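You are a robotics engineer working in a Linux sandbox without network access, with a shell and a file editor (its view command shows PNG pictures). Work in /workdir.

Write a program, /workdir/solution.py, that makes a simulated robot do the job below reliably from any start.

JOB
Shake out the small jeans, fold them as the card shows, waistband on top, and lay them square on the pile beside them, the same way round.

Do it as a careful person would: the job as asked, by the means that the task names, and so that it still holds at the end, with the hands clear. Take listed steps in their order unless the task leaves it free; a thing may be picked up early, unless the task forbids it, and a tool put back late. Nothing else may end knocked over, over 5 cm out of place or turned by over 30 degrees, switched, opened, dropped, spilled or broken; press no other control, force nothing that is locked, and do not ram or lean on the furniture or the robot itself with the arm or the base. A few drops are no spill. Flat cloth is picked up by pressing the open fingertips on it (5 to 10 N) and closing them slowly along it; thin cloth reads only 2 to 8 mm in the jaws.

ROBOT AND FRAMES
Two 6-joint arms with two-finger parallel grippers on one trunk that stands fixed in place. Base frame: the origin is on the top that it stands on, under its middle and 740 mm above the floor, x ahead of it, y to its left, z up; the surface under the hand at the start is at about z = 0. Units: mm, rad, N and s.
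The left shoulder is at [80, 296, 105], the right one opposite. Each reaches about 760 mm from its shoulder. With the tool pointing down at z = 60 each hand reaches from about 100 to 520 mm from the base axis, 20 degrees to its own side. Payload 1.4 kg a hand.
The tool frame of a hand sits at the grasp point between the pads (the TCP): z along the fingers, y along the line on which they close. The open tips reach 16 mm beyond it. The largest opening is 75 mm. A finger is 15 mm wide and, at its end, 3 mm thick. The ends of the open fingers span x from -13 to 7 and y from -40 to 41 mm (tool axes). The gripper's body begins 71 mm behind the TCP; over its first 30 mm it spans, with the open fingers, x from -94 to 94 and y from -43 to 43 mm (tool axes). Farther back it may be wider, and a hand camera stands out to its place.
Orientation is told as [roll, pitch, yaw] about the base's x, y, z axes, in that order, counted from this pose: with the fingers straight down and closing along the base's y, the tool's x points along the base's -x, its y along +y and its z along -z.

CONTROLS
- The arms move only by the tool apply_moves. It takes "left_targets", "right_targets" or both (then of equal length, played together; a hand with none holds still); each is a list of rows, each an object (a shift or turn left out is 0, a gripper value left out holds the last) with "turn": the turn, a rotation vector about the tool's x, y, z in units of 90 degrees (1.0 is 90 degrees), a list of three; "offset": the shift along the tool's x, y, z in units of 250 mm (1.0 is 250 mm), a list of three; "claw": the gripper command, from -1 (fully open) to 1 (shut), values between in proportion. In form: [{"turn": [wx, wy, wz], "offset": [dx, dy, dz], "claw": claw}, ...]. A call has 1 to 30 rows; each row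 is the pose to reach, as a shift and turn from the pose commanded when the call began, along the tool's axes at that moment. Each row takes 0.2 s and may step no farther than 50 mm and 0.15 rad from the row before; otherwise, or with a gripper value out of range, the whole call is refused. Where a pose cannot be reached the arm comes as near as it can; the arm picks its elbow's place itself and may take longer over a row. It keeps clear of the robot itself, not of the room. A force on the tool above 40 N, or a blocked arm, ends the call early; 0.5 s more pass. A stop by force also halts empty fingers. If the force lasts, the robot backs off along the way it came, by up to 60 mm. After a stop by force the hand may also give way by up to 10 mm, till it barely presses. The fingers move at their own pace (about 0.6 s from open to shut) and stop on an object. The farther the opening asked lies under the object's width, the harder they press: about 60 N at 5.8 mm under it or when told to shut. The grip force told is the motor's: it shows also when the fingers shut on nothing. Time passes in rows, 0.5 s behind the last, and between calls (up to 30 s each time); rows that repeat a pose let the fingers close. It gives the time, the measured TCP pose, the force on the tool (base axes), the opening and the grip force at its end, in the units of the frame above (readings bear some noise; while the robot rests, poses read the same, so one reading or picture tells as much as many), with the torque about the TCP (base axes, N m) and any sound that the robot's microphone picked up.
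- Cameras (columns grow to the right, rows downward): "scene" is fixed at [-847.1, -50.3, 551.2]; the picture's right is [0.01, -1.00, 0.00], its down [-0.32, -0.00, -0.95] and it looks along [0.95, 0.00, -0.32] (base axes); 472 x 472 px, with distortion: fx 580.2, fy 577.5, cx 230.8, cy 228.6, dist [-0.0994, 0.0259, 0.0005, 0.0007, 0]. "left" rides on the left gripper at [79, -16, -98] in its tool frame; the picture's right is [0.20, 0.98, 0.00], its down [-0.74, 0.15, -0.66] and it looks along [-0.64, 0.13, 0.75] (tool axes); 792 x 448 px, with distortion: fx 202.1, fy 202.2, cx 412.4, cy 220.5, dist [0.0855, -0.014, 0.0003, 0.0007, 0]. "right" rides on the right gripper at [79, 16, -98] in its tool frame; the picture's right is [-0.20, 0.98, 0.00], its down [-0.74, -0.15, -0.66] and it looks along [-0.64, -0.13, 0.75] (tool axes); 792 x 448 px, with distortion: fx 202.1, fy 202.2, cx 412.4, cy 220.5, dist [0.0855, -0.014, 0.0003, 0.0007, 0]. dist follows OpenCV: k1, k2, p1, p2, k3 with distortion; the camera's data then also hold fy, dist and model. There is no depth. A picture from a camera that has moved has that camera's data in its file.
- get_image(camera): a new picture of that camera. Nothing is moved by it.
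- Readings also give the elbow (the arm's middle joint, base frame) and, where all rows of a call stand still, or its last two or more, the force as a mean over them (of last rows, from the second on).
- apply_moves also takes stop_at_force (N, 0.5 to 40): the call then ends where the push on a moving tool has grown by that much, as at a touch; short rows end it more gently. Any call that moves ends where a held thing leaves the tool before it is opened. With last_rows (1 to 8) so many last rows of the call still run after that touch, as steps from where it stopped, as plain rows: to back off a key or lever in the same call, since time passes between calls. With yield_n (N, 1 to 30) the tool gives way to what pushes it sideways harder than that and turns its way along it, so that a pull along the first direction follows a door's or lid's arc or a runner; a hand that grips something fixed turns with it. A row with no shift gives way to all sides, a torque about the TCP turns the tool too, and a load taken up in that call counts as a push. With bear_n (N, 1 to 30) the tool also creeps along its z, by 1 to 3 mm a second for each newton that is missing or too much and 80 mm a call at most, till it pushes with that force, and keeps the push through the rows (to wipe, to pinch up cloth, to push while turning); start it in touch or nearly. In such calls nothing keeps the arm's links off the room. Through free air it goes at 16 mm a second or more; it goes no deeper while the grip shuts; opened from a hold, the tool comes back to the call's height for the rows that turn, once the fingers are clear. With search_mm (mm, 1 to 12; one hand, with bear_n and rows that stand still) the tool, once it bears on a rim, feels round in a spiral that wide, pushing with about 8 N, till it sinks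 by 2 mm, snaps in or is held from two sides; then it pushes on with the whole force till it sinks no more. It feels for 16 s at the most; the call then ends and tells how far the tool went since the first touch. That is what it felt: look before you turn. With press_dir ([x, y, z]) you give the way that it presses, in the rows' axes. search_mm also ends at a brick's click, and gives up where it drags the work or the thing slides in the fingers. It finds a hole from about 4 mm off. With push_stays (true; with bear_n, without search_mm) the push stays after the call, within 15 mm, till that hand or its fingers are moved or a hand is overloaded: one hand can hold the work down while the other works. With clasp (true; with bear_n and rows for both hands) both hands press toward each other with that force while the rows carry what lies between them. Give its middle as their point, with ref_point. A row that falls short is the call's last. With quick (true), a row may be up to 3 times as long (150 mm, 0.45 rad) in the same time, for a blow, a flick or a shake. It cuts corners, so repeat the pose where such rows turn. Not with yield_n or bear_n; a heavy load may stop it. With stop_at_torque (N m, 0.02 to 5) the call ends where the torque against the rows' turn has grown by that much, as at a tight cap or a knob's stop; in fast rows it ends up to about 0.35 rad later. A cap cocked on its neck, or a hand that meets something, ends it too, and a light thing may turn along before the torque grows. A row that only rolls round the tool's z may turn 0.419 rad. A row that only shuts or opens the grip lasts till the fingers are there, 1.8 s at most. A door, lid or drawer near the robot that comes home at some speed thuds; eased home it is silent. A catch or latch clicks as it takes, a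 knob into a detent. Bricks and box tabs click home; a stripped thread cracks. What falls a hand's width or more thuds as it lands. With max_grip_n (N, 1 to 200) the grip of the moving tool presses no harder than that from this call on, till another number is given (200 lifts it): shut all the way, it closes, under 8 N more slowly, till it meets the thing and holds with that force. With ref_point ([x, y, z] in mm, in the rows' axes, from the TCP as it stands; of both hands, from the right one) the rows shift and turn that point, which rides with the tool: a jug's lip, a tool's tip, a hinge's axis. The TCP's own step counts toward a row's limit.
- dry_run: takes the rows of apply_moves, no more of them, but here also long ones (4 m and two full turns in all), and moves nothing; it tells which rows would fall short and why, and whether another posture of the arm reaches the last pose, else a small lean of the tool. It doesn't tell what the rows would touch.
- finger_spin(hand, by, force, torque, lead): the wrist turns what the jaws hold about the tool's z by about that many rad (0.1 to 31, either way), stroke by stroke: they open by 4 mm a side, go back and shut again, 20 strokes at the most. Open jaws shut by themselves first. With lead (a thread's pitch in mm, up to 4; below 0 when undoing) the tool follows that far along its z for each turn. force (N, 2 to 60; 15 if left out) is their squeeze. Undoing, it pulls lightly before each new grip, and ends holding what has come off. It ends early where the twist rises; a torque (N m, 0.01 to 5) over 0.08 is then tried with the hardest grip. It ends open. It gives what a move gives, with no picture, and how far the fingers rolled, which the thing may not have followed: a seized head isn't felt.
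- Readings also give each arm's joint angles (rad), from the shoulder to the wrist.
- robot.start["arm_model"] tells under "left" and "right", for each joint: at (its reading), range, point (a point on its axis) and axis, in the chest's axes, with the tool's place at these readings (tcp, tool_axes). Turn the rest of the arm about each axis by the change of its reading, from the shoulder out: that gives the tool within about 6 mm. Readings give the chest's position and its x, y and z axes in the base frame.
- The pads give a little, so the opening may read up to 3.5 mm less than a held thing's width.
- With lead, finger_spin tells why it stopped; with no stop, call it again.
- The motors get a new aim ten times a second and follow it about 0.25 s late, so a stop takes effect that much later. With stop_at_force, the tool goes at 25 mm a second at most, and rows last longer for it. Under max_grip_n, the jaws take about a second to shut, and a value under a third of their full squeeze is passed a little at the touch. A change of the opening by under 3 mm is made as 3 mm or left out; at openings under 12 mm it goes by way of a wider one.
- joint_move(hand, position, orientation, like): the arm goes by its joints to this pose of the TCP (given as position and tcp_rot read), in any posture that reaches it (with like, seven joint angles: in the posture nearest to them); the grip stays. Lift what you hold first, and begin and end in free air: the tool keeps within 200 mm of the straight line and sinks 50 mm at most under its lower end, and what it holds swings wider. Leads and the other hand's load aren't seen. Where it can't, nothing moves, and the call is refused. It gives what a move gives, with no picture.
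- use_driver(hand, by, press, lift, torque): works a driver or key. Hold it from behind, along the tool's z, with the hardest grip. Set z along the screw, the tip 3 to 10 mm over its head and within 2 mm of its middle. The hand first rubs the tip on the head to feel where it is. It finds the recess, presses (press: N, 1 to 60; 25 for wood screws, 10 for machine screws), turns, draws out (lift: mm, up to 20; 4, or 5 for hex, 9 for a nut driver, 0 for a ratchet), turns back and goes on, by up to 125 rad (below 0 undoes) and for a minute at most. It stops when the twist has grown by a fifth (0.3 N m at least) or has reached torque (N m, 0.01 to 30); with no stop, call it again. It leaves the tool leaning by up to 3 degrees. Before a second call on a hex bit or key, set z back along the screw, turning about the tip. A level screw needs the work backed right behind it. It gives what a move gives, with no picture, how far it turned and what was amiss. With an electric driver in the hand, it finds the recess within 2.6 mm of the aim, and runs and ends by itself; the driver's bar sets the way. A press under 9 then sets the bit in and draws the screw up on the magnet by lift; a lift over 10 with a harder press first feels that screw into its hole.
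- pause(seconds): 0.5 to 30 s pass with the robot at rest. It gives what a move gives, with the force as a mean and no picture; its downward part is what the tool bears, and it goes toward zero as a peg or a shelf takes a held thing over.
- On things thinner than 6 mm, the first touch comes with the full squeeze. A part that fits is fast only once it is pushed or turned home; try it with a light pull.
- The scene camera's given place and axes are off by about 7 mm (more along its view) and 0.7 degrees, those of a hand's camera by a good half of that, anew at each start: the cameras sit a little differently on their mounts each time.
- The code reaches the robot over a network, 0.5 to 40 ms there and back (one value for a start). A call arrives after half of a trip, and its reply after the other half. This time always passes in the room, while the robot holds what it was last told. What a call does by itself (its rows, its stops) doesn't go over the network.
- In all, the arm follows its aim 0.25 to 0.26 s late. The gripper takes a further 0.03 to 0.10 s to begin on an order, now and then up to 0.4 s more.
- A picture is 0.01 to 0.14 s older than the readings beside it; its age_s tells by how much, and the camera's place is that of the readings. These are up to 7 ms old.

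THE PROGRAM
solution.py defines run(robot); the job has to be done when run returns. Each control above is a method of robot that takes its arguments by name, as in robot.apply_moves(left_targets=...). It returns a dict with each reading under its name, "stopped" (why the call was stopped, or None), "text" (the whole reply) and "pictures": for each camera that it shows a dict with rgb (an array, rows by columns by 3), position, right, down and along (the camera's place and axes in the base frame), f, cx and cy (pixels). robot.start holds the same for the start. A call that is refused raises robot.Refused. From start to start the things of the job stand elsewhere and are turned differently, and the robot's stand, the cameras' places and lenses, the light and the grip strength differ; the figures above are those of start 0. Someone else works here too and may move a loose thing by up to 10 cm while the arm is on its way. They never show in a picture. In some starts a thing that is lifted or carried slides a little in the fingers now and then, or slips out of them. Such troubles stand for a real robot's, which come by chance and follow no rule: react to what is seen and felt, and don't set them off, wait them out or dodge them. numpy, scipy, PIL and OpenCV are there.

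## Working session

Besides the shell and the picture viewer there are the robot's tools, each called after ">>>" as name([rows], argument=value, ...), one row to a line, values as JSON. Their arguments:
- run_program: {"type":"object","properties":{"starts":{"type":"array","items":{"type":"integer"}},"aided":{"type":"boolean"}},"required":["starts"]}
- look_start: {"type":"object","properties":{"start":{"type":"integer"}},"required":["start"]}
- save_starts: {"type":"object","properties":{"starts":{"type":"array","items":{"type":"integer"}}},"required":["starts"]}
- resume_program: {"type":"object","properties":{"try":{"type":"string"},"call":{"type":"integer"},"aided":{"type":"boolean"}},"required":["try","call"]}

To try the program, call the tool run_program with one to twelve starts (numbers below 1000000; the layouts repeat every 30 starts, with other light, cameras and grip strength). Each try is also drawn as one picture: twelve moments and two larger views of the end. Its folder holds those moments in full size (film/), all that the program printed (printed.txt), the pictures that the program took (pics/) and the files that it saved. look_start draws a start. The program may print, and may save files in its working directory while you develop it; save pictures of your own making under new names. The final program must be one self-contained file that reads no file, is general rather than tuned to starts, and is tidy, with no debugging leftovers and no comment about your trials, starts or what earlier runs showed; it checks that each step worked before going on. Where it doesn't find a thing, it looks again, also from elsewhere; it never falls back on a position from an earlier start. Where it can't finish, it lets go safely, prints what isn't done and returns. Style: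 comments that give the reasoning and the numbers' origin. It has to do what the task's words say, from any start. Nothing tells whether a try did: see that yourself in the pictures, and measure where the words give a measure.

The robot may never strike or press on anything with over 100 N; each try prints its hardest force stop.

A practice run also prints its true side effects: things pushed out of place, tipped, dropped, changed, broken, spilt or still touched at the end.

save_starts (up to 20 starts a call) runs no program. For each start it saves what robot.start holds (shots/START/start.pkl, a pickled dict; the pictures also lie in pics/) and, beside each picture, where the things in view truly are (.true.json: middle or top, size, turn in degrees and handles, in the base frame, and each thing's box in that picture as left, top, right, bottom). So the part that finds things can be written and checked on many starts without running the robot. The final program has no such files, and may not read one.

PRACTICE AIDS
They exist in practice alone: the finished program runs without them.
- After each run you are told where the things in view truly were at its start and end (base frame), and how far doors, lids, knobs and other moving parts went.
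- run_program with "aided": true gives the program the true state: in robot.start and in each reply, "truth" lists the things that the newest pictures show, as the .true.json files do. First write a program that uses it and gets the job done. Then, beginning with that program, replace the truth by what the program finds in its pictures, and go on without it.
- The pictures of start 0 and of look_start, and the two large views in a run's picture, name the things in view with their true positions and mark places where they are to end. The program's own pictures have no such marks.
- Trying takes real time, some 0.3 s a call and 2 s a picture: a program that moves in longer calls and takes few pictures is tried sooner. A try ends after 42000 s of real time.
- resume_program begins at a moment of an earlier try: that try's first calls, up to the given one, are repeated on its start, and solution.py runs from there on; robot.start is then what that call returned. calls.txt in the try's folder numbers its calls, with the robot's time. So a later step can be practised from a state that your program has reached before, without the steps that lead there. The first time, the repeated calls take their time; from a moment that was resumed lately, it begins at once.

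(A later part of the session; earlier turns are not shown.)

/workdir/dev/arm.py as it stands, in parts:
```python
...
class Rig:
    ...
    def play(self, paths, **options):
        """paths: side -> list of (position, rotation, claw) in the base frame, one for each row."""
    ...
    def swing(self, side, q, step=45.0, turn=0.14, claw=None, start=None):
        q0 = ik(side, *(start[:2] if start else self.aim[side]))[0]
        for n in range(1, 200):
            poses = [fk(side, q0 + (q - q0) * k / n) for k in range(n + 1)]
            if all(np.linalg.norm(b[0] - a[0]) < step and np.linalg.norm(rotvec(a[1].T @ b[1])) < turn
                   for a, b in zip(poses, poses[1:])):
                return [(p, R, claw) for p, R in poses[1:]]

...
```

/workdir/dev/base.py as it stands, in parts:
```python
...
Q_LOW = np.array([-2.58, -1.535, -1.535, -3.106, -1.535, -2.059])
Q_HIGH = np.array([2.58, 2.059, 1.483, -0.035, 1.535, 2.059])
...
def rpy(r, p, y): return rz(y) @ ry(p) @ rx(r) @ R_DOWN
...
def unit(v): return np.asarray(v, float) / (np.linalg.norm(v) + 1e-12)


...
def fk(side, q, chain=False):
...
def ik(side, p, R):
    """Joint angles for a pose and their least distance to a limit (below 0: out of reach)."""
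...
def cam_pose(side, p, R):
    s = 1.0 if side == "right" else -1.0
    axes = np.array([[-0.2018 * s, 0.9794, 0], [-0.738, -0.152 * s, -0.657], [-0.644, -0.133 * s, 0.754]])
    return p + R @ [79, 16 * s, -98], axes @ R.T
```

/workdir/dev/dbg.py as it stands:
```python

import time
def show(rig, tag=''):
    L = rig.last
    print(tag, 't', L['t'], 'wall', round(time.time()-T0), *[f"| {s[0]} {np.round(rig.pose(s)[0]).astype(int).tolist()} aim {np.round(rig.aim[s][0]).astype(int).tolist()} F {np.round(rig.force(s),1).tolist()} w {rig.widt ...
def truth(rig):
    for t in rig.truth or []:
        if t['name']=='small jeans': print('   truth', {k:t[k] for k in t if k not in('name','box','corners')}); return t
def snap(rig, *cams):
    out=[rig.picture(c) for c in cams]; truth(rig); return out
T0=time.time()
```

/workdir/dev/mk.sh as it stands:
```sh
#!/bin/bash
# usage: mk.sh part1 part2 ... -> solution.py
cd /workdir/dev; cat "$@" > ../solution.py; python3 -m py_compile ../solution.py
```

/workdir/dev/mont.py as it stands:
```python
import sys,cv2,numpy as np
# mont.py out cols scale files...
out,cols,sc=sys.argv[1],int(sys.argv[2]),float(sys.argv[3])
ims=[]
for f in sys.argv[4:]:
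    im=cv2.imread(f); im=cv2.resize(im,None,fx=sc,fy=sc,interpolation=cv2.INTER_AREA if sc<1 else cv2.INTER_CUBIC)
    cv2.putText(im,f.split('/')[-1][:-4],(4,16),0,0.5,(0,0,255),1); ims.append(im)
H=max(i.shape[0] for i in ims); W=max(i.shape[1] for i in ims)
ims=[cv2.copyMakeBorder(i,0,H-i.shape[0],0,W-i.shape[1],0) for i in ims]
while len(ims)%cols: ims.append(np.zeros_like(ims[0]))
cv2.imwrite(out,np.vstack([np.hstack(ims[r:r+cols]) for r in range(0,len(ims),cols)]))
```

View /workdir/tmp/a.png

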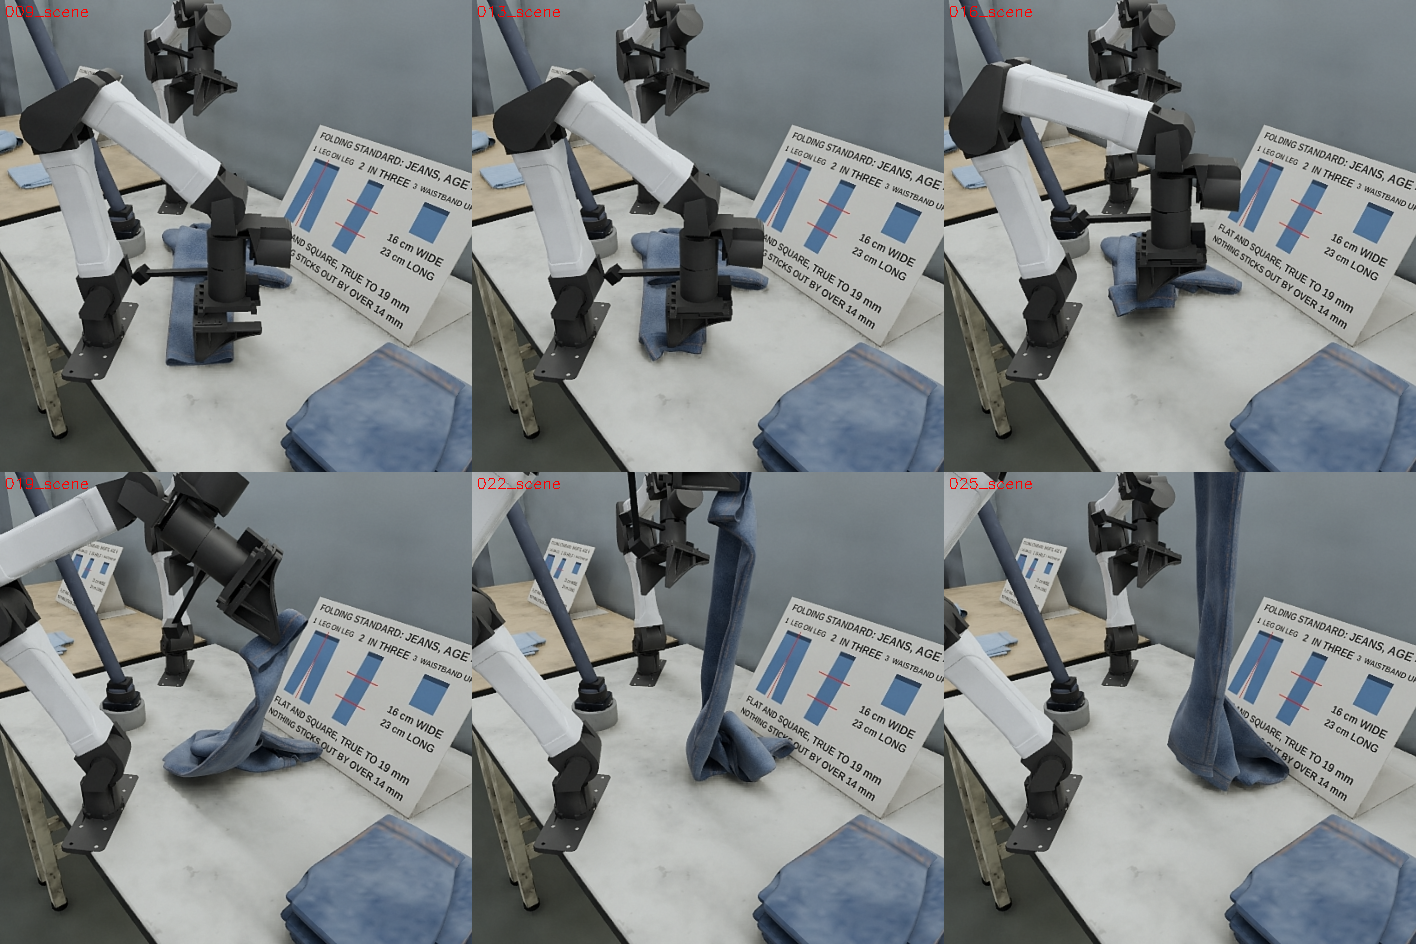

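View /workdir/tmp/b.png

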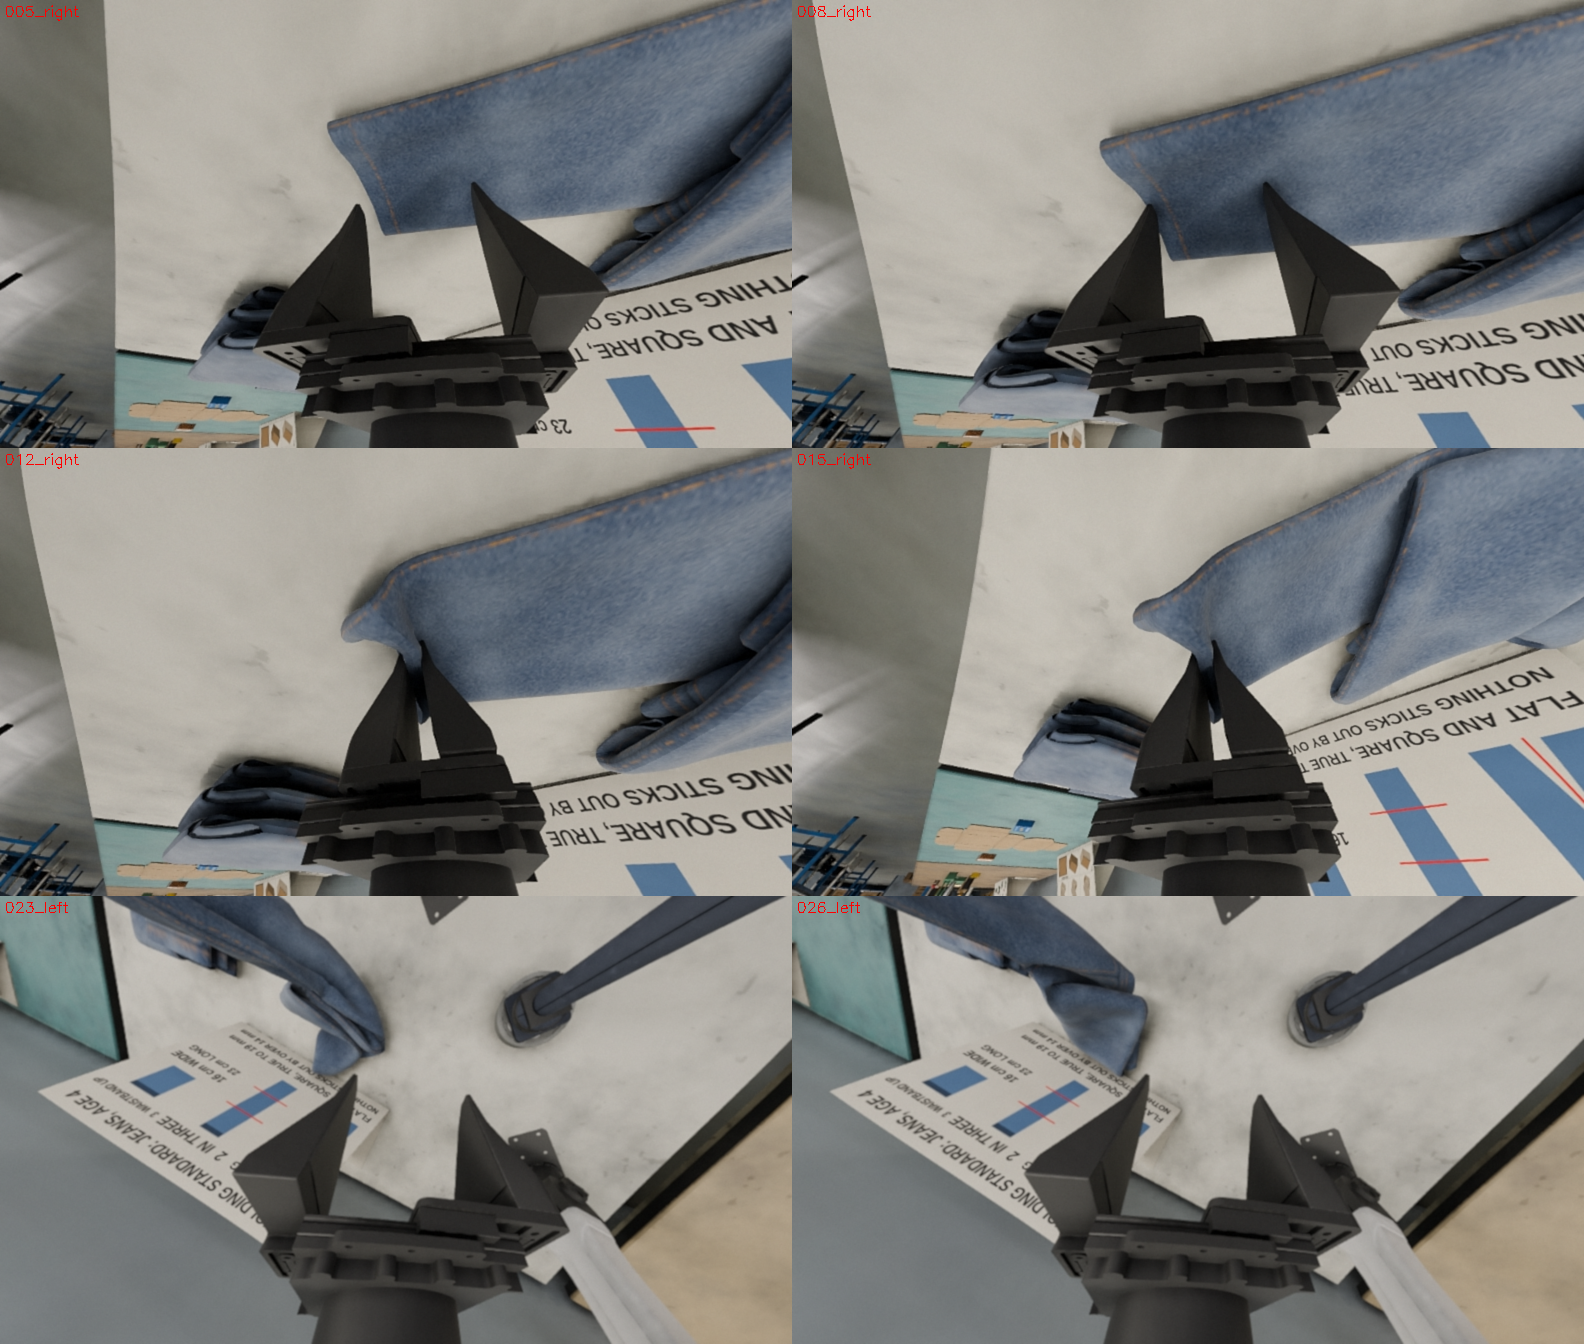

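```bash
cd /workdir; which gcc cc g++ clang; python3 -c "import numba" ; pip list 2>/dev/null | head -30
cat > dev/e3.py <<'EOF'

from scipy.optimize import minimize
def view_q(side, cam, target, px=(0,-0.35), q0=None):
    best=None
    rng=np.random.default_rng(0)
    for k in range(12):
        def f(q):
            p,R=fk(side,q); c,A=cam_pose(side,p,R); x=A@unit(np.array(target)-c)
            return np.sum((c-cam)**2)/900+((np.arctan2(x[0],x[2])-px[0])/0.6)**2+((np.arctan2(x[1],x[2])-px[1])/0.2)**2+max(0,115-p[2])**2/50
        r=minimize(f,rng.uniform(Q_LOW,Q_HIGH)*.5,bounds=list(zip(Q_LOW+.06,Q_HIGH-.06)))
        if best is None or r.fun<best.fun: best=r
    return best.x
def run(robot):
    rig = Rig(robot)
    T={t['name']:t for t in robot.start['truth']}
    J=T['small jeans']; neck=np.array(J['neck']); c=np.array(J['centre']); wc=np.array(J['own_corners'][2])
    def go(side, q):
        path = rig.swing(side, np.array(q)); rig.play({side: path}); show(rig)
    go('left', [-0.3, -0.547, 0.134, -0.095, 0, 0])
    go('right', [0, -0.3, -0.1, -0.1, 0, 0])
    go('right', view_q('right', neck+[-10,0,230], neck)); snap(rig,'right')
    go('right', view_q('right', wc+[0,-120,160], wc)); snap(rig,'right')
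    go('right', [0, -0.3, -0.1, -0.1, 0, 0])
    go('left', [-0.8, -0.547, 0.134, -0.095, 0, 0])
    go('left', view_q('left', neck+[-30,100,190], neck)); snap(rig,'left')
    go('left', ik('left',[170,100,150],rpy(0,-0.3,-np.pi/2))[0])
    go('right', ik('right',[200,-70,170],rpy(0,-0.3,np.pi/2))[0]); snap(rig,'left','right')
EOF
dev/mk.sh base.py arm.py vis.py dbg.py e3.py
```

```text
which: no gcc in (/usr/local/sbin:/usr/local/bin:/usr/sbin:/usr/bin:/sbin:/bin)
which: no cc in (/usr/local/sbin:/usr/local/bin:/usr/sbin:/usr/bin:/sbin:/bin)
which: no g++ in (/usr/local/sbin:/usr/local/bin:/usr/sbin:/usr/bin:/sbin:/bin)
which: no clang in (/usr/local/sbin:/usr/local/bin:/usr/sbin:/usr/bin:/sbin:/bin)
Traceback (most recent call last):
  File "<string>", line 1, in <module>
    import numba
ModuleNotFoundError: No module named 'numba'
```

>>> run_program(starts=[8,12,16,18], aided=true)

```text
start 8: the program ran to its end; ended at 21 s after 14 calls; force stops 0; side effects: none; picture: runs/006_start8/film.png
truly, at the start (base frame, mm): small jeans middle [217.0, -124.0, 19.0], its own corners (two of the hem, then the upper outer ends) [[230.0, -415.0, 10.0], [313.0, -148.0, 5.0], [301.0, -153.0, 8.0], [206.0, -82.0, 2.0]], the middle of its top edge [288.0, -58.0, 3.0], 39% lying open; folded small jeans middle [529.0, -516.0, 64.0], turned -45.0 degrees; folded small jeans middle [520.0, -519.0, 39.0], turned -44.0 degrees; jeans folding card middle [588.0, -82.0, 133.0], turned -44.0 degrees; folded small jeans middle [531.0, -516.0, 13.0], turned -46.0 degrees
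truly, at the end (base frame, mm): small jeans middle [217.0, -124.0, 19.0], its own corners (two of the hem, then the upper outer ends) [[230.0, -415.0, 10.0], [313.0, -148.0, 5.0], [301.0, -153.0, 8.0], [206.0, -82.0, 2.0]], the middle of its top edge [288.0, -58.0, 3.0], 39% lying open; jeans folding card middle [588.0, -82.0, 133.0], turned -44.0 degrees
 t 1.7 wall 1 | l [216, 252, 252] aim [214, 252, 252] F [-0.1, -1.0, 0.8] w 74.9 g 0.1 | r [397, -297, 122] aim [397, -297, 122] F [-0.5, -0.2, 0.1] w 74.9 g 0.1
 t 3.2 wall 2 | l [216, 252, 252] aim [214, 252, 252] F [0.4, 0.0, -0.4] w 74.9 g 0.0 | r [283, -300, 277] aim [281, -300, 276] F [0.6, 0.2, 1.0] w 74.9 g 0.1
 t 5.5 wall 4 | l [216, 252, 252] aim [214, 252, 252] F [0.2, 0.2, 0.8] w 74.9 g 0.0 | r [319, -80, 116] aim [318, -78, 115] F [-1.5, -1.8, 0.0] w 74.9 g 0.0
   truth {'centre': [217.0, -124.0, 19.0], 'top_z': 74.0, 'own_corners': [[230.0, -415.0, 10.0], [313.0, -148.0, 5.0], [301.0, -153.0, 8.0], [206.0, -82.0, 2.0]], 'lies_open': 0.39, 'neck': [288.0, -58.0, 3.0]}
 t 9.0 wall 9 | l [216, 252, 252] aim [214, 252, 252] F [0.3, 0.0, 0.1] w 74.9 g 0.0 | r [303, -166, 113] aim [301, -167, 114] F [0.5, 0.2, 0.1] w 74.9 g 0.0
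   truth {'centre': [217.0, -124.0, 19.0], 'top_z': 74.0, 'own_corners': [[230.0, -415.0, 10.0], [313.0, -148.0, 5.0], [301.0, -153.0, 8.0], [206.0, -82.0, 2.0]], 'lies_open': 0.39, 'neck': [288.0, -58.0, 3.0]}
 t 12.1 wall 12 | l [216, 252, 252] aim [214, 252, 252] F [-0.2, -1.0, -0.9] w 74.9 g 0.1 | r [280, -298, 274] aim [281, -300, 276] F [0.5, 0.0, 0.8] w 74.9 g 0.0
 t 13.4 wall 13 | l [174, 185, 254] aim [172, 184, 252] F [0.7, 0.8, 0.0] w 74.9 g 0.0 | r [280, -298, 274] aim [281, -300, 276] F [0.0, -0.7, 0.4] w 74.9 g 0.1
 t 16.1 wall 15 | l [286, -44, 116] aim [285, -47, 115] F [1.2, -0.6, 0.3] w 74.9 g 0.0 | r [280, -298, 274] aim [281, -300, 276] F [0.2, -0.8, 0.6] w 74.9 g 0.1
   truth {'centre': [217.0, -124.0, 19.0], 'top_z': 74.0, 'own_corners': [[230.0, -415.0, 10.0], [313.0, -148.0, 5.0], [301.0, -153.0, 8.0], [206.0, -82.0, 2.0]], 'lies_open': 0.39, 'neck': [288.0, -58.0, 3.0]}
 t 17.7 wall 17 | l [173, 100, 150] aim [170, 100, 150] F [1.5, 0.2, 0.9] w 74.9 g 0.0 | r [280, -298, 274] aim [281, -300, 276] F [0.4, 0.3, 0.6] w 74.9 g 0.0
 t 20.6 wall 19 | l [173, 100, 150] aim [170, 100, 150] F [-0.3, -0.1, 1.2] w 74.9 g 0.0 | r [201, -71, 172] aim [200, -70, 170] F [0.1, 0.4, 1.2] w 74.9 g 0.0
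   truth {'centre': [217.0, -124.0, 19.0], 'top_z': 74.0, 'own_corners': [[230.0, -415.0, 10.0], [313.0, -148.0, 5.0], [301.0, -153.0, 8.0], [206.0, -82.0, 2.0]], 'lies_open': 0.39, 'neck': [288.0, -58.0, 3.0]}

start 12: the program ran to its end; ended at 21 s after 14 calls; force stops 0; side effects: none; picture: runs/006_start12/film.png
truly, at the start (base frame, mm): small jeans middle [217.0, -128.0, 19.0], its own corners (two of the hem, then the upper outer ends) [[225.0, -419.0, 10.0], [312.0, -153.0, 5.0], [301.0, -158.0, 8.0], [207.0, -86.0, 2.0]], the middle of its top edge [290.0, -63.0, 3.0], 39% lying open; folded small jeans middle [529.0, -516.0, 64.0], turned -45.0 degrees; folded small jeans middle [520.0, -519.0, 39.0], turned -44.0 degrees; folded small jeans middle [531.0, -516.0, 13.0], turned -46.0 degrees; jeans folding card middle [578.0, -46.0, 133.0], turned -45.0 degrees
truly, at the end (base frame, mm): small jeans middle [217.0, -128.0, 19.0], its own corners (two of the hem, then the upper outer ends) [[225.0, -419.0, 10.0], [312.0, -153.0, 5.0], [301.0, -158.0, 8.0], [207.0, -86.0, 2.0]], the middle of its top edge [290.0, -63.0, 3.0], 39% lying open; jeans folding card middle [578.0, -46.0, 133.0], turned -45.0 degrees
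 t 1.6 wall 2 | l [217, 250, 252] aim [214, 252, 252] F [-0.1, 0.6, -0.7] w 75.0 g 0.1 | r [397, -297, 122] aim [396, -297, 122] F [0.2, 1.2, 0.8] w 75.0 g 0.1
 t 3.1 wall 3 | l [216, 250, 252] aim [214, 252, 252] F [0.6, 0.5, -0.2] w 75.0 g 0.0 | r [283, -299, 278] aim [281, -300, 276] F [0.0, -0.4, -0.9] w 75.0 g 0.0
 t 5.5 wall 5 | l [216, 250, 252] aim [214, 252, 252] F [0.7, 0.6, -0.4] w 75.0 g 0.0 | r [320, -83, 116] aim [320, -83, 115] F [1.4, 1.5, 0.6] w 75.0 g 0.0
   truth {'centre': [217.0, -128.0, 19.0], 'top_z': 74.0, 'own_corners': [[225.0, -419.0, 10.0], [312.0, -153.0, 5.0], [301.0, -158.0, 8.0], [207.0, -86.0, 2.0]], 'lies_open': 0.39, 'neck': [290.0, -63.0, 3.0]}
 t 8.9 wall 9 | l [216, 250, 252] aim [214, 252, 252] F [0.4, 0.3, -0.2] w 75.0 g 0.0 | r [301, -171, 113] aim [301, -172, 114] F [-0.6, 0.5, 0.2] w 75.0 g 0.1
   truth {'centre': [217.0, -128.0, 19.0], 'top_z': 74.0, 'own_corners': [[225.0, -419.0, 10.0], [312.0, -153.0, 5.0], [301.0, -158.0, 8.0], [207.0, -86.0, 2.0]], 'lies_open': 0.39, 'neck': [290.0, -63.0, 3.0]}
 t 12.1 wall 12 | l [216, 250, 252] aim [214, 252, 252] F [-0.3, -0.4, -0.5] w 75.0 g 0.0 | r [280, -298, 273] aim [281, -300, 276] F [-0.4, 1.1, -0.9] w 75.0 g 0.1
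 t 13.5 wall 14 | l [173, 185, 253] aim [172, 184, 252] F [0.1, 0.5, -1.3] w 75.0 g 0.1 | r [280, -298, 273] aim [281, -300, 276] F [0.6, 1.0, -0.2] w 75.0 g 0.0
 t 16.5 wall 16 | l [287, -48, 114] aim [287, -52, 115] F [-2.2, 2.9, -1.3] w 75.0 g 0.1 | r [280, -298, 273] aim [281, -300, 276] F [0.1, -0.1, 0.5] w 75.0 g 0.1
   truth {'centre': [217.0, -128.0, 19.0], 'top_z': 74.0, 'own_corners': [[225.0, -419.0, 10.0], [312.0, -153.0, 5.0], [301.0, -158.0, 8.0], [207.0, -86.0, 2.0]], 'lies_open': 0.39, 'neck': [290.0, -63.0, 3.0]}
 t 18.0 wall 18 | l [169, 102, 150] aim [170, 100, 150] F [-0.4, -0.2, 0.6] w 75.0 g 0.0 | r [280, -298, 273] aim [281, -300, 276] F [-0.3, 0.5, -0.4] w 75.0 g 0.0
 t 21.0 wall 20 | l [169, 102, 150] aim [170, 100, 150] F [0.6, -0.7, 0.8] w 75.0 g 0.0 | r [200, -71, 171] aim [200, -70, 170] F [-0.5, 0.0, 0.4] w 75.0 g 0.0
   truth {'centre': [217.0, -128.0, 19.0], 'top_z': 74.0, 'own_corners': [[225.0, -419.0, 10.0], [312.0, -153.0, 5.0], [301.0, -158.0, 8.0], [207.0, -86.0, 2.0]], 'lies_open': 0.39, 'neck': [290.0, -63.0, 3.0]}

start 16: the program ran to its end; ended at 22 s after 14 calls; force stops 0; side effects: none; picture: runs/006_start16/film.png
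truly, at the start (base frame, mm): small jeans middle [243.0, -119.0, 19.0], its own corners (two of the hem, then the upper outer ends) [[185.0, -404.0, 10.0], [330.0, -165.0, 5.0], [318.0, -167.0, 8.0], [243.0, -76.0, 2.0]], the middle of its top edge [329.0, -72.0, 3.0], 40% lying open; folded small jeans middle [494.0, -481.0, 64.0], turned -45.0 degrees; folded small jeans middle [484.0, -484.0, 39.0], turned -44.0 degrees; folded small jeans middle [495.0, -481.0, 13.0], turned -46.0 degrees; jeans folding card middle [549.0, -51.0, 133.0], turned -50.0 degrees
truly, at the end (base frame, mm): small jeans middle [243.0, -119.0, 19.0], its own corners (two of the hem, then the upper outer ends) [[185.0, -404.0, 10.0], [330.0, -165.0, 5.0], [318.0, -167.0, 8.0], [243.0, -76.0, 2.0]], the middle of its top edge [329.0, -72.0, 3.0], 40% lying open; jeans folding card middle [549.0, -51.0, 133.0], turned -50.0 degrees
 t 1.6 wall 1 | l [216, 252, 252] aim [214, 252, 252] F [0.7, 0.5, -1.2] w 74.9 g 0.1 | r [396, -296, 122] aim [396, -297, 122] F [0.2, 0.2, -1.2] w 74.9 g 0.0
 t 3.1 wall 2 | l [216, 252, 252] aim [214, 252, 252] F [0.0, -0.1, 0.2] w 74.9 g 0.0 | r [283, -299, 276] aim [281, -300, 276] F [0.9, 0.5, 1.5] w 74.9 g 0.1
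 t 5.6 wall 5 | l [216, 252, 252] aim [214, 252, 252] F [0.6, 0.7, -1.0] w 74.9 g 0.0 | r [354, -100, 116] aim [355, -97, 115] F [2.6, -0.4, -0.2] w 74.9 g 0.0
   truth {'centre': [243.0, -119.0, 19.0], 'top_z': 74.0, 'own_corners': [[185.0, -404.0, 10.0], [330.0, -165.0, 5.0], [318.0, -167.0, 8.0], [243.0, -76.0, 2.0]], 'lies_open': 0.4, 'neck': [329.0, -72.0, 3.0]}
 t 9.5 wall 9 | l [216, 252, 252] aim [214, 252, 252] F [-0.3, 0.1, -0.4] w 74.9 g 0.0 | r [318, -182, 113] aim [317, -182, 114] F [1.2, 0.8, 0.4] w 74.9 g 0.0
   truth {'centre': [243.0, -119.0, 19.0], 'top_z': 74.0, 'own_corners': [[185.0, -404.0, 10.0], [330.0, -165.0, 5.0], [318.0, -167.0, 8.0], [243.0, -76.0, 2.0]], 'lies_open': 0.4, 'neck': [329.0, -72.0, 3.0]}
 t 12.6 wall 12 | l [216, 252, 252] aim [214, 252, 252] F [-0.3, -0.4, 0.8] w 74.9 g 0.0 | r [281, -298, 273] aim [281, -300, 276] F [-0.8, 0.3, -0.4] w 74.9 g 0.0
 t 13.9 wall 13 | l [174, 184, 252] aim [172, 184, 252] F [0.0, -0.1, -0.5] w 74.9 g 0.1 | r [281, -298, 273] aim [281, -300, 276] F [0.1, 0.2, 0.1] w 74.9 g 0.0
 t 16.9 wall 16 | l [327, -62, 118] aim [326, -61, 115] F [-2.3, 4.1, -1.4] w 74.9 g 0.0 | r [281, -298, 273] aim [281, -300, 276] F [0.9, 0.4, 0.7] w 74.9 g 0.1
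   truth {'centre': [243.0, -119.0, 19.0], 'top_z': 74.0, 'own_corners': [[185.0, -404.0, 10.0], [330.0, -165.0, 5.0], [318.0, -167.0, 8.0], [243.0, -76.0, 2.0]], 'lies_open': 0.4, 'neck': [329.0, -72.0, 3.0]}
 t 18.6 wall 18 | l [172, 98, 150] aim [170, 100, 150] F [0.9, -0.6, 1.1] w 74.9 g 0.0 | r [281, -298, 273] aim [281, -300, 276] F [-1.0, 0.4, -0.5] w 74.9 g 0.2
 t 21.5 wall 20 | l [172, 98, 149] aim [170, 100, 150] F [-0.2, 0.1, 0.9] w 74.9 g 0.0 | r [200, -72, 173] aim [200, -70, 170] F [-1.2, -1.0, -0.4] w 74.9 g 0.0
   truth {'centre': [243.0, -119.0, 19.0], 'top_z': 74.0, 'own_corners': [[185.0, -404.0, 10.0], [330.0, -165.0, 5.0], [318.0, -167.0, 8.0], [243.0, -76.0, 2.0]], 'lies_open': 0.4, 'neck': [329.0, -72.0, 3.0]}

start 18: the program ran to its end; ended at 21 s after 14 calls; force stops 0; side effects: none; picture: runs/006_start18/film.png
truly, at the start (base frame, mm): small jeans middle [207.0, -163.0, 19.0], its own corners (two of the hem, then the upper outer ends) [[234.0, -453.0, 10.0], [304.0, -182.0, 5.0], [293.0, -188.0, 8.0], [194.0, -122.0, 2.0]], the middle of its top edge [275.0, -94.0, 3.0], 39% lying open; folded small jeans middle [494.0, -481.0, 64.0], turned -45.0 degrees; folded small jeans middle [484.0, -484.0, 39.0], turned -44.0 degrees; folded small jeans middle [495.0, -481.0, 13.0], turned -46.0 degrees; jeans folding card middle [532.0, -3.0, 133.0], turned -45.0 degrees
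truly, at the end (base frame, mm): small jeans middle [207.0, -163.0, 19.0], its own corners (two of the hem, then the upper outer ends) [[234.0, -453.0, 10.0], [304.0, -182.0, 5.0], [293.0, -188.0, 8.0], [194.0, -122.0, 2.0]], the middle of its top edge [275.0, -94.0, 3.0], 39% lying open; jeans folding card middle [532.0, -3.0, 133.0], turned -45.0 degrees
 t 1.9 wall 2 | l [215, 253, 251] aim [214, 252, 252] F [-0.6, 0.6, -1.5] w 75.0 g 0.1 | r [398, -297, 122] aim [398, -296, 122] F [-0.2, -0.1, 0.3] w 75.0 g 0.1
 t 3.5 wall 3 | l [214, 253, 251] aim [214, 252, 252] F [0.8, -0.2, -0.5] w 75.0 g 0.1 | r [280, -298, 275] aim [281, -300, 276] F [0.0, -0.1, 0.3] w 75.0 g 0.0
 t 5.8 wall 5 | l [214, 253, 251] aim [214, 252, 252] F [0.9, -0.4, -0.7] w 75.0 g 0.1 | r [307, -112, 116] aim [307, -111, 115] F [-1.6, -0.3, -0.6] w 75.0 g 0.0
   truth {'centre': [207.0, -163.0, 19.0], 'top_z': 74.0, 'own_corners': [[234.0, -453.0, 10.0], [304.0, -182.0, 5.0], [293.0, -188.0, 8.0], [194.0, -122.0, 2.0]], 'lies_open': 0.39, 'neck': [275.0, -94.0, 3.0]}
 t 9.3 wall 9 | l [214, 253, 251] aim [214, 252, 252] F [0.1, 0.0, 0.2] w 75.0 g 0.2 | r [293, -202, 114] aim [292, -203, 114] F [-0.9, 0.4, 0.3] w 75.0 g 0.0
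   truth {'centre': [207.0, -163.0, 19.0], 'top_z': 74.0, 'own_corners': [[234.0, -453.0, 10.0], [304.0, -182.0, 5.0], [293.0, -188.0, 8.0], [194.0, -122.0, 2.0]], 'lies_open': 0.39, 'neck': [275.0, -94.0, 3.0]}
 t 12.5 wall 13 | l [214, 253, 251] aim [214, 252, 252] F [-0.5, -0.1, -1.5] w 75.0 g 0.0 | r [280, -299, 274] aim [281, -300, 276] F [0.4, 0.0, -0.9] w 75.0 g 0.0
 t 13.8 wall 14 | l [173, 183, 252] aim [172, 184, 252] F [0.1, 0.4, 0.0] w 75.0 g 0.1 | r [281, -299, 274] aim [281, -300, 276] F [-1.0, -0.6, -0.1] w 75.0 g 0.1
 t 16.7 wall 16 | l [271, -81, 114] aim [272, -83, 115] F [-1.8, 3.0, -1.9] w 75.0 g 0.0 | r [281, -299, 274] aim [281, -300, 276] F [-0.3, 0.3, -0.1] w 75.0 g 0.0
   truth {'centre': [207.0, -163.0, 19.0], 'top_z': 74.0, 'own_corners': [[234.0, -453.0, 10.0], [304.0, -182.0, 5.0], [293.0, -188.0, 8.0], [194.0, -122.0, 2.0]], 'lies_open': 0.39, 'neck': [275.0, -94.0, 3.0]}
 t 18.4 wall 19 | l [170, 100, 150] aim [170, 100, 150] F [0.2, -1.2, 1.6] w 75.0 g 0.1 | r [281, -299, 274] aim [281, -300, 276] F [0.7, -0.2, -1.0] w 75.0 g 0.0
 t 21.3 wall 20 | l [170, 100, 150] aim [170, 100, 150] F [-0.1, -1.5, 0.4] w 75.0 g 0.1 | r [201, -70, 172] aim [200, -70, 170] F [0.1, -0.6, -0.5] w 75.0 g 0.1
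   truth {'centre': [207.0, -163.0, 19.0], 'top_z': 74.0, 'own_corners': [[234.0, -453.0, 10.0], [304.0, -182.0, 5.0], [293.0, -188.0, 8.0], [194.0, -122.0, 2.0]], 'lies_open': 0.39, 'neck': [275.0, -94.0, 3.0]}
```

```bash
cd /workdir; ls runs; tail -qn1 runs/00[6-9]*/printed.txt | cut -c1-100; grep -h wall runs/00[6-9]*/printed.txt | cut -c1-22 | tr '\n' ' '; ls -l --time-style=full-iso runs/00[6-9]*/solution.py runs/00[6-9]*/film.png
```

```text
003_start0
004_start0
005_start17
006_start12
006_start16
006_start18
006_start8
   truth {'centre': [217.0, -128.0, 19.0], 'top_z': 74.0, 'own_corners': [[225.0, -419.0, 10.0], [31
   truth {'centre': [243.0, -119.0, 19.0], 'top_z': 74.0, 'own_corners': [[185.0, -404.0, 10.0], [33
   truth {'centre': [207.0, -163.0, 19.0], 'top_z': 74.0, 'own_corners': [[234.0, -453.0, 10.0], [30
   truth {'centre': [217.0, -124.0, 19.0], 'top_z': 74.0, 'own_corners': [[230.0, -415.0, 10.0], [31
 t 1.6 wall 2 | l [217  t 3.1 wall 3 | l [216  t 5.5 wall 5 | l [216  t 8.9 wall 9 | l [216  t 12.1 wall 12 | l [2  t 13.5 wall 14 | l [1  t 16.5 wall 16 | l [2  t 18.0 wall 18 | l [1  t 21.0 wall 20 | l [1  t 1.6 wall 1 | l [216  t 3.1 wall 2 | l [216  t 5.6 wall 5 | l [216  t 9.5 wall 9 | l [216  t 12.6 wall 12 | l [2  t 13.9 wall 13 | l [1  t 16.9 wall 16 | l [3  t 18.6 wall 18 | l [1  t 21.5 wall 20 | l [1  t 1.9 wall 2 | l [215  t 3.5 wall 3 | l [214  t 5.8 wall 5 | l [214  t 9.3 wall 9 | l [214  t 12.5 wall 13 | l [2  t 13.8 wall 14 | l [1  t 16.7 wall 16 | l [2  t 18.4 wall 19 | l [1  t 21.3 wall 20 | l [1  t 1.7 wall 1 | l [216  t 3.2 wall 2 | l [216  t 5.5 wall 4 | l [216  t 9.0 wall 9 | l [216  t 12.1 wall 12 | l [2  t 13.4 wall 13 | l [1  t 16.1 wall 15 | l [2  t 17.7 wall 17 | l [1  t 20.6 wall 19 | l [1 -rw-r--r-- 1 agent agent 835137 1970-01-01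 00:00:00.000000000 +0000 runs/006_start12/film.png
-rw-r--r-- 1 agent agent   9050 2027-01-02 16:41:04.514992492 +0000 runs/006_start12/solution.py
-rw-r--r-- 1 agent agent 831977 1970-01-01 00:00:00.000000000 +0000 runs/006_start16/film.png
-rw-r--r-- 1 agent agent   9050 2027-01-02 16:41:05.060544260 +0000 runs/006_start16/solution.py
-rw-r--r-- 1 agent agent 830195 1970-01-01 00:00:00.000000000 +0000 runs/006_start18/film.png
-rw-r--r-- 1 agent agent   9050 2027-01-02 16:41:04.243081909 +0000 runs/006_start18/solution.py
-rw-r--r-- 1 agent agent 851996 1970-01-01 00:00:00.000000000 +0000 runs/006_start8/film.png
-rw-r--r-- 1 agent agent   9050 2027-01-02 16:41:04.807935665 +0000 runs/006_start8/solution.py
```

```bash
cd /workdir; ls runs/006_start8/pics/*.png | grep -v 000_; python3 dev/mont.py tmp/a.png 2 1 $(ls runs/006_start8/pics/*.png | grep -v 000_ )
```

```text
runs/006_start8/pics/005_right.png
runs/006_start8/pics/007_right.png
runs/006_start8/pics/012_left.png
runs/006_start8/pics/016_left.png
runs/006_start8/pics/017_right.png
```

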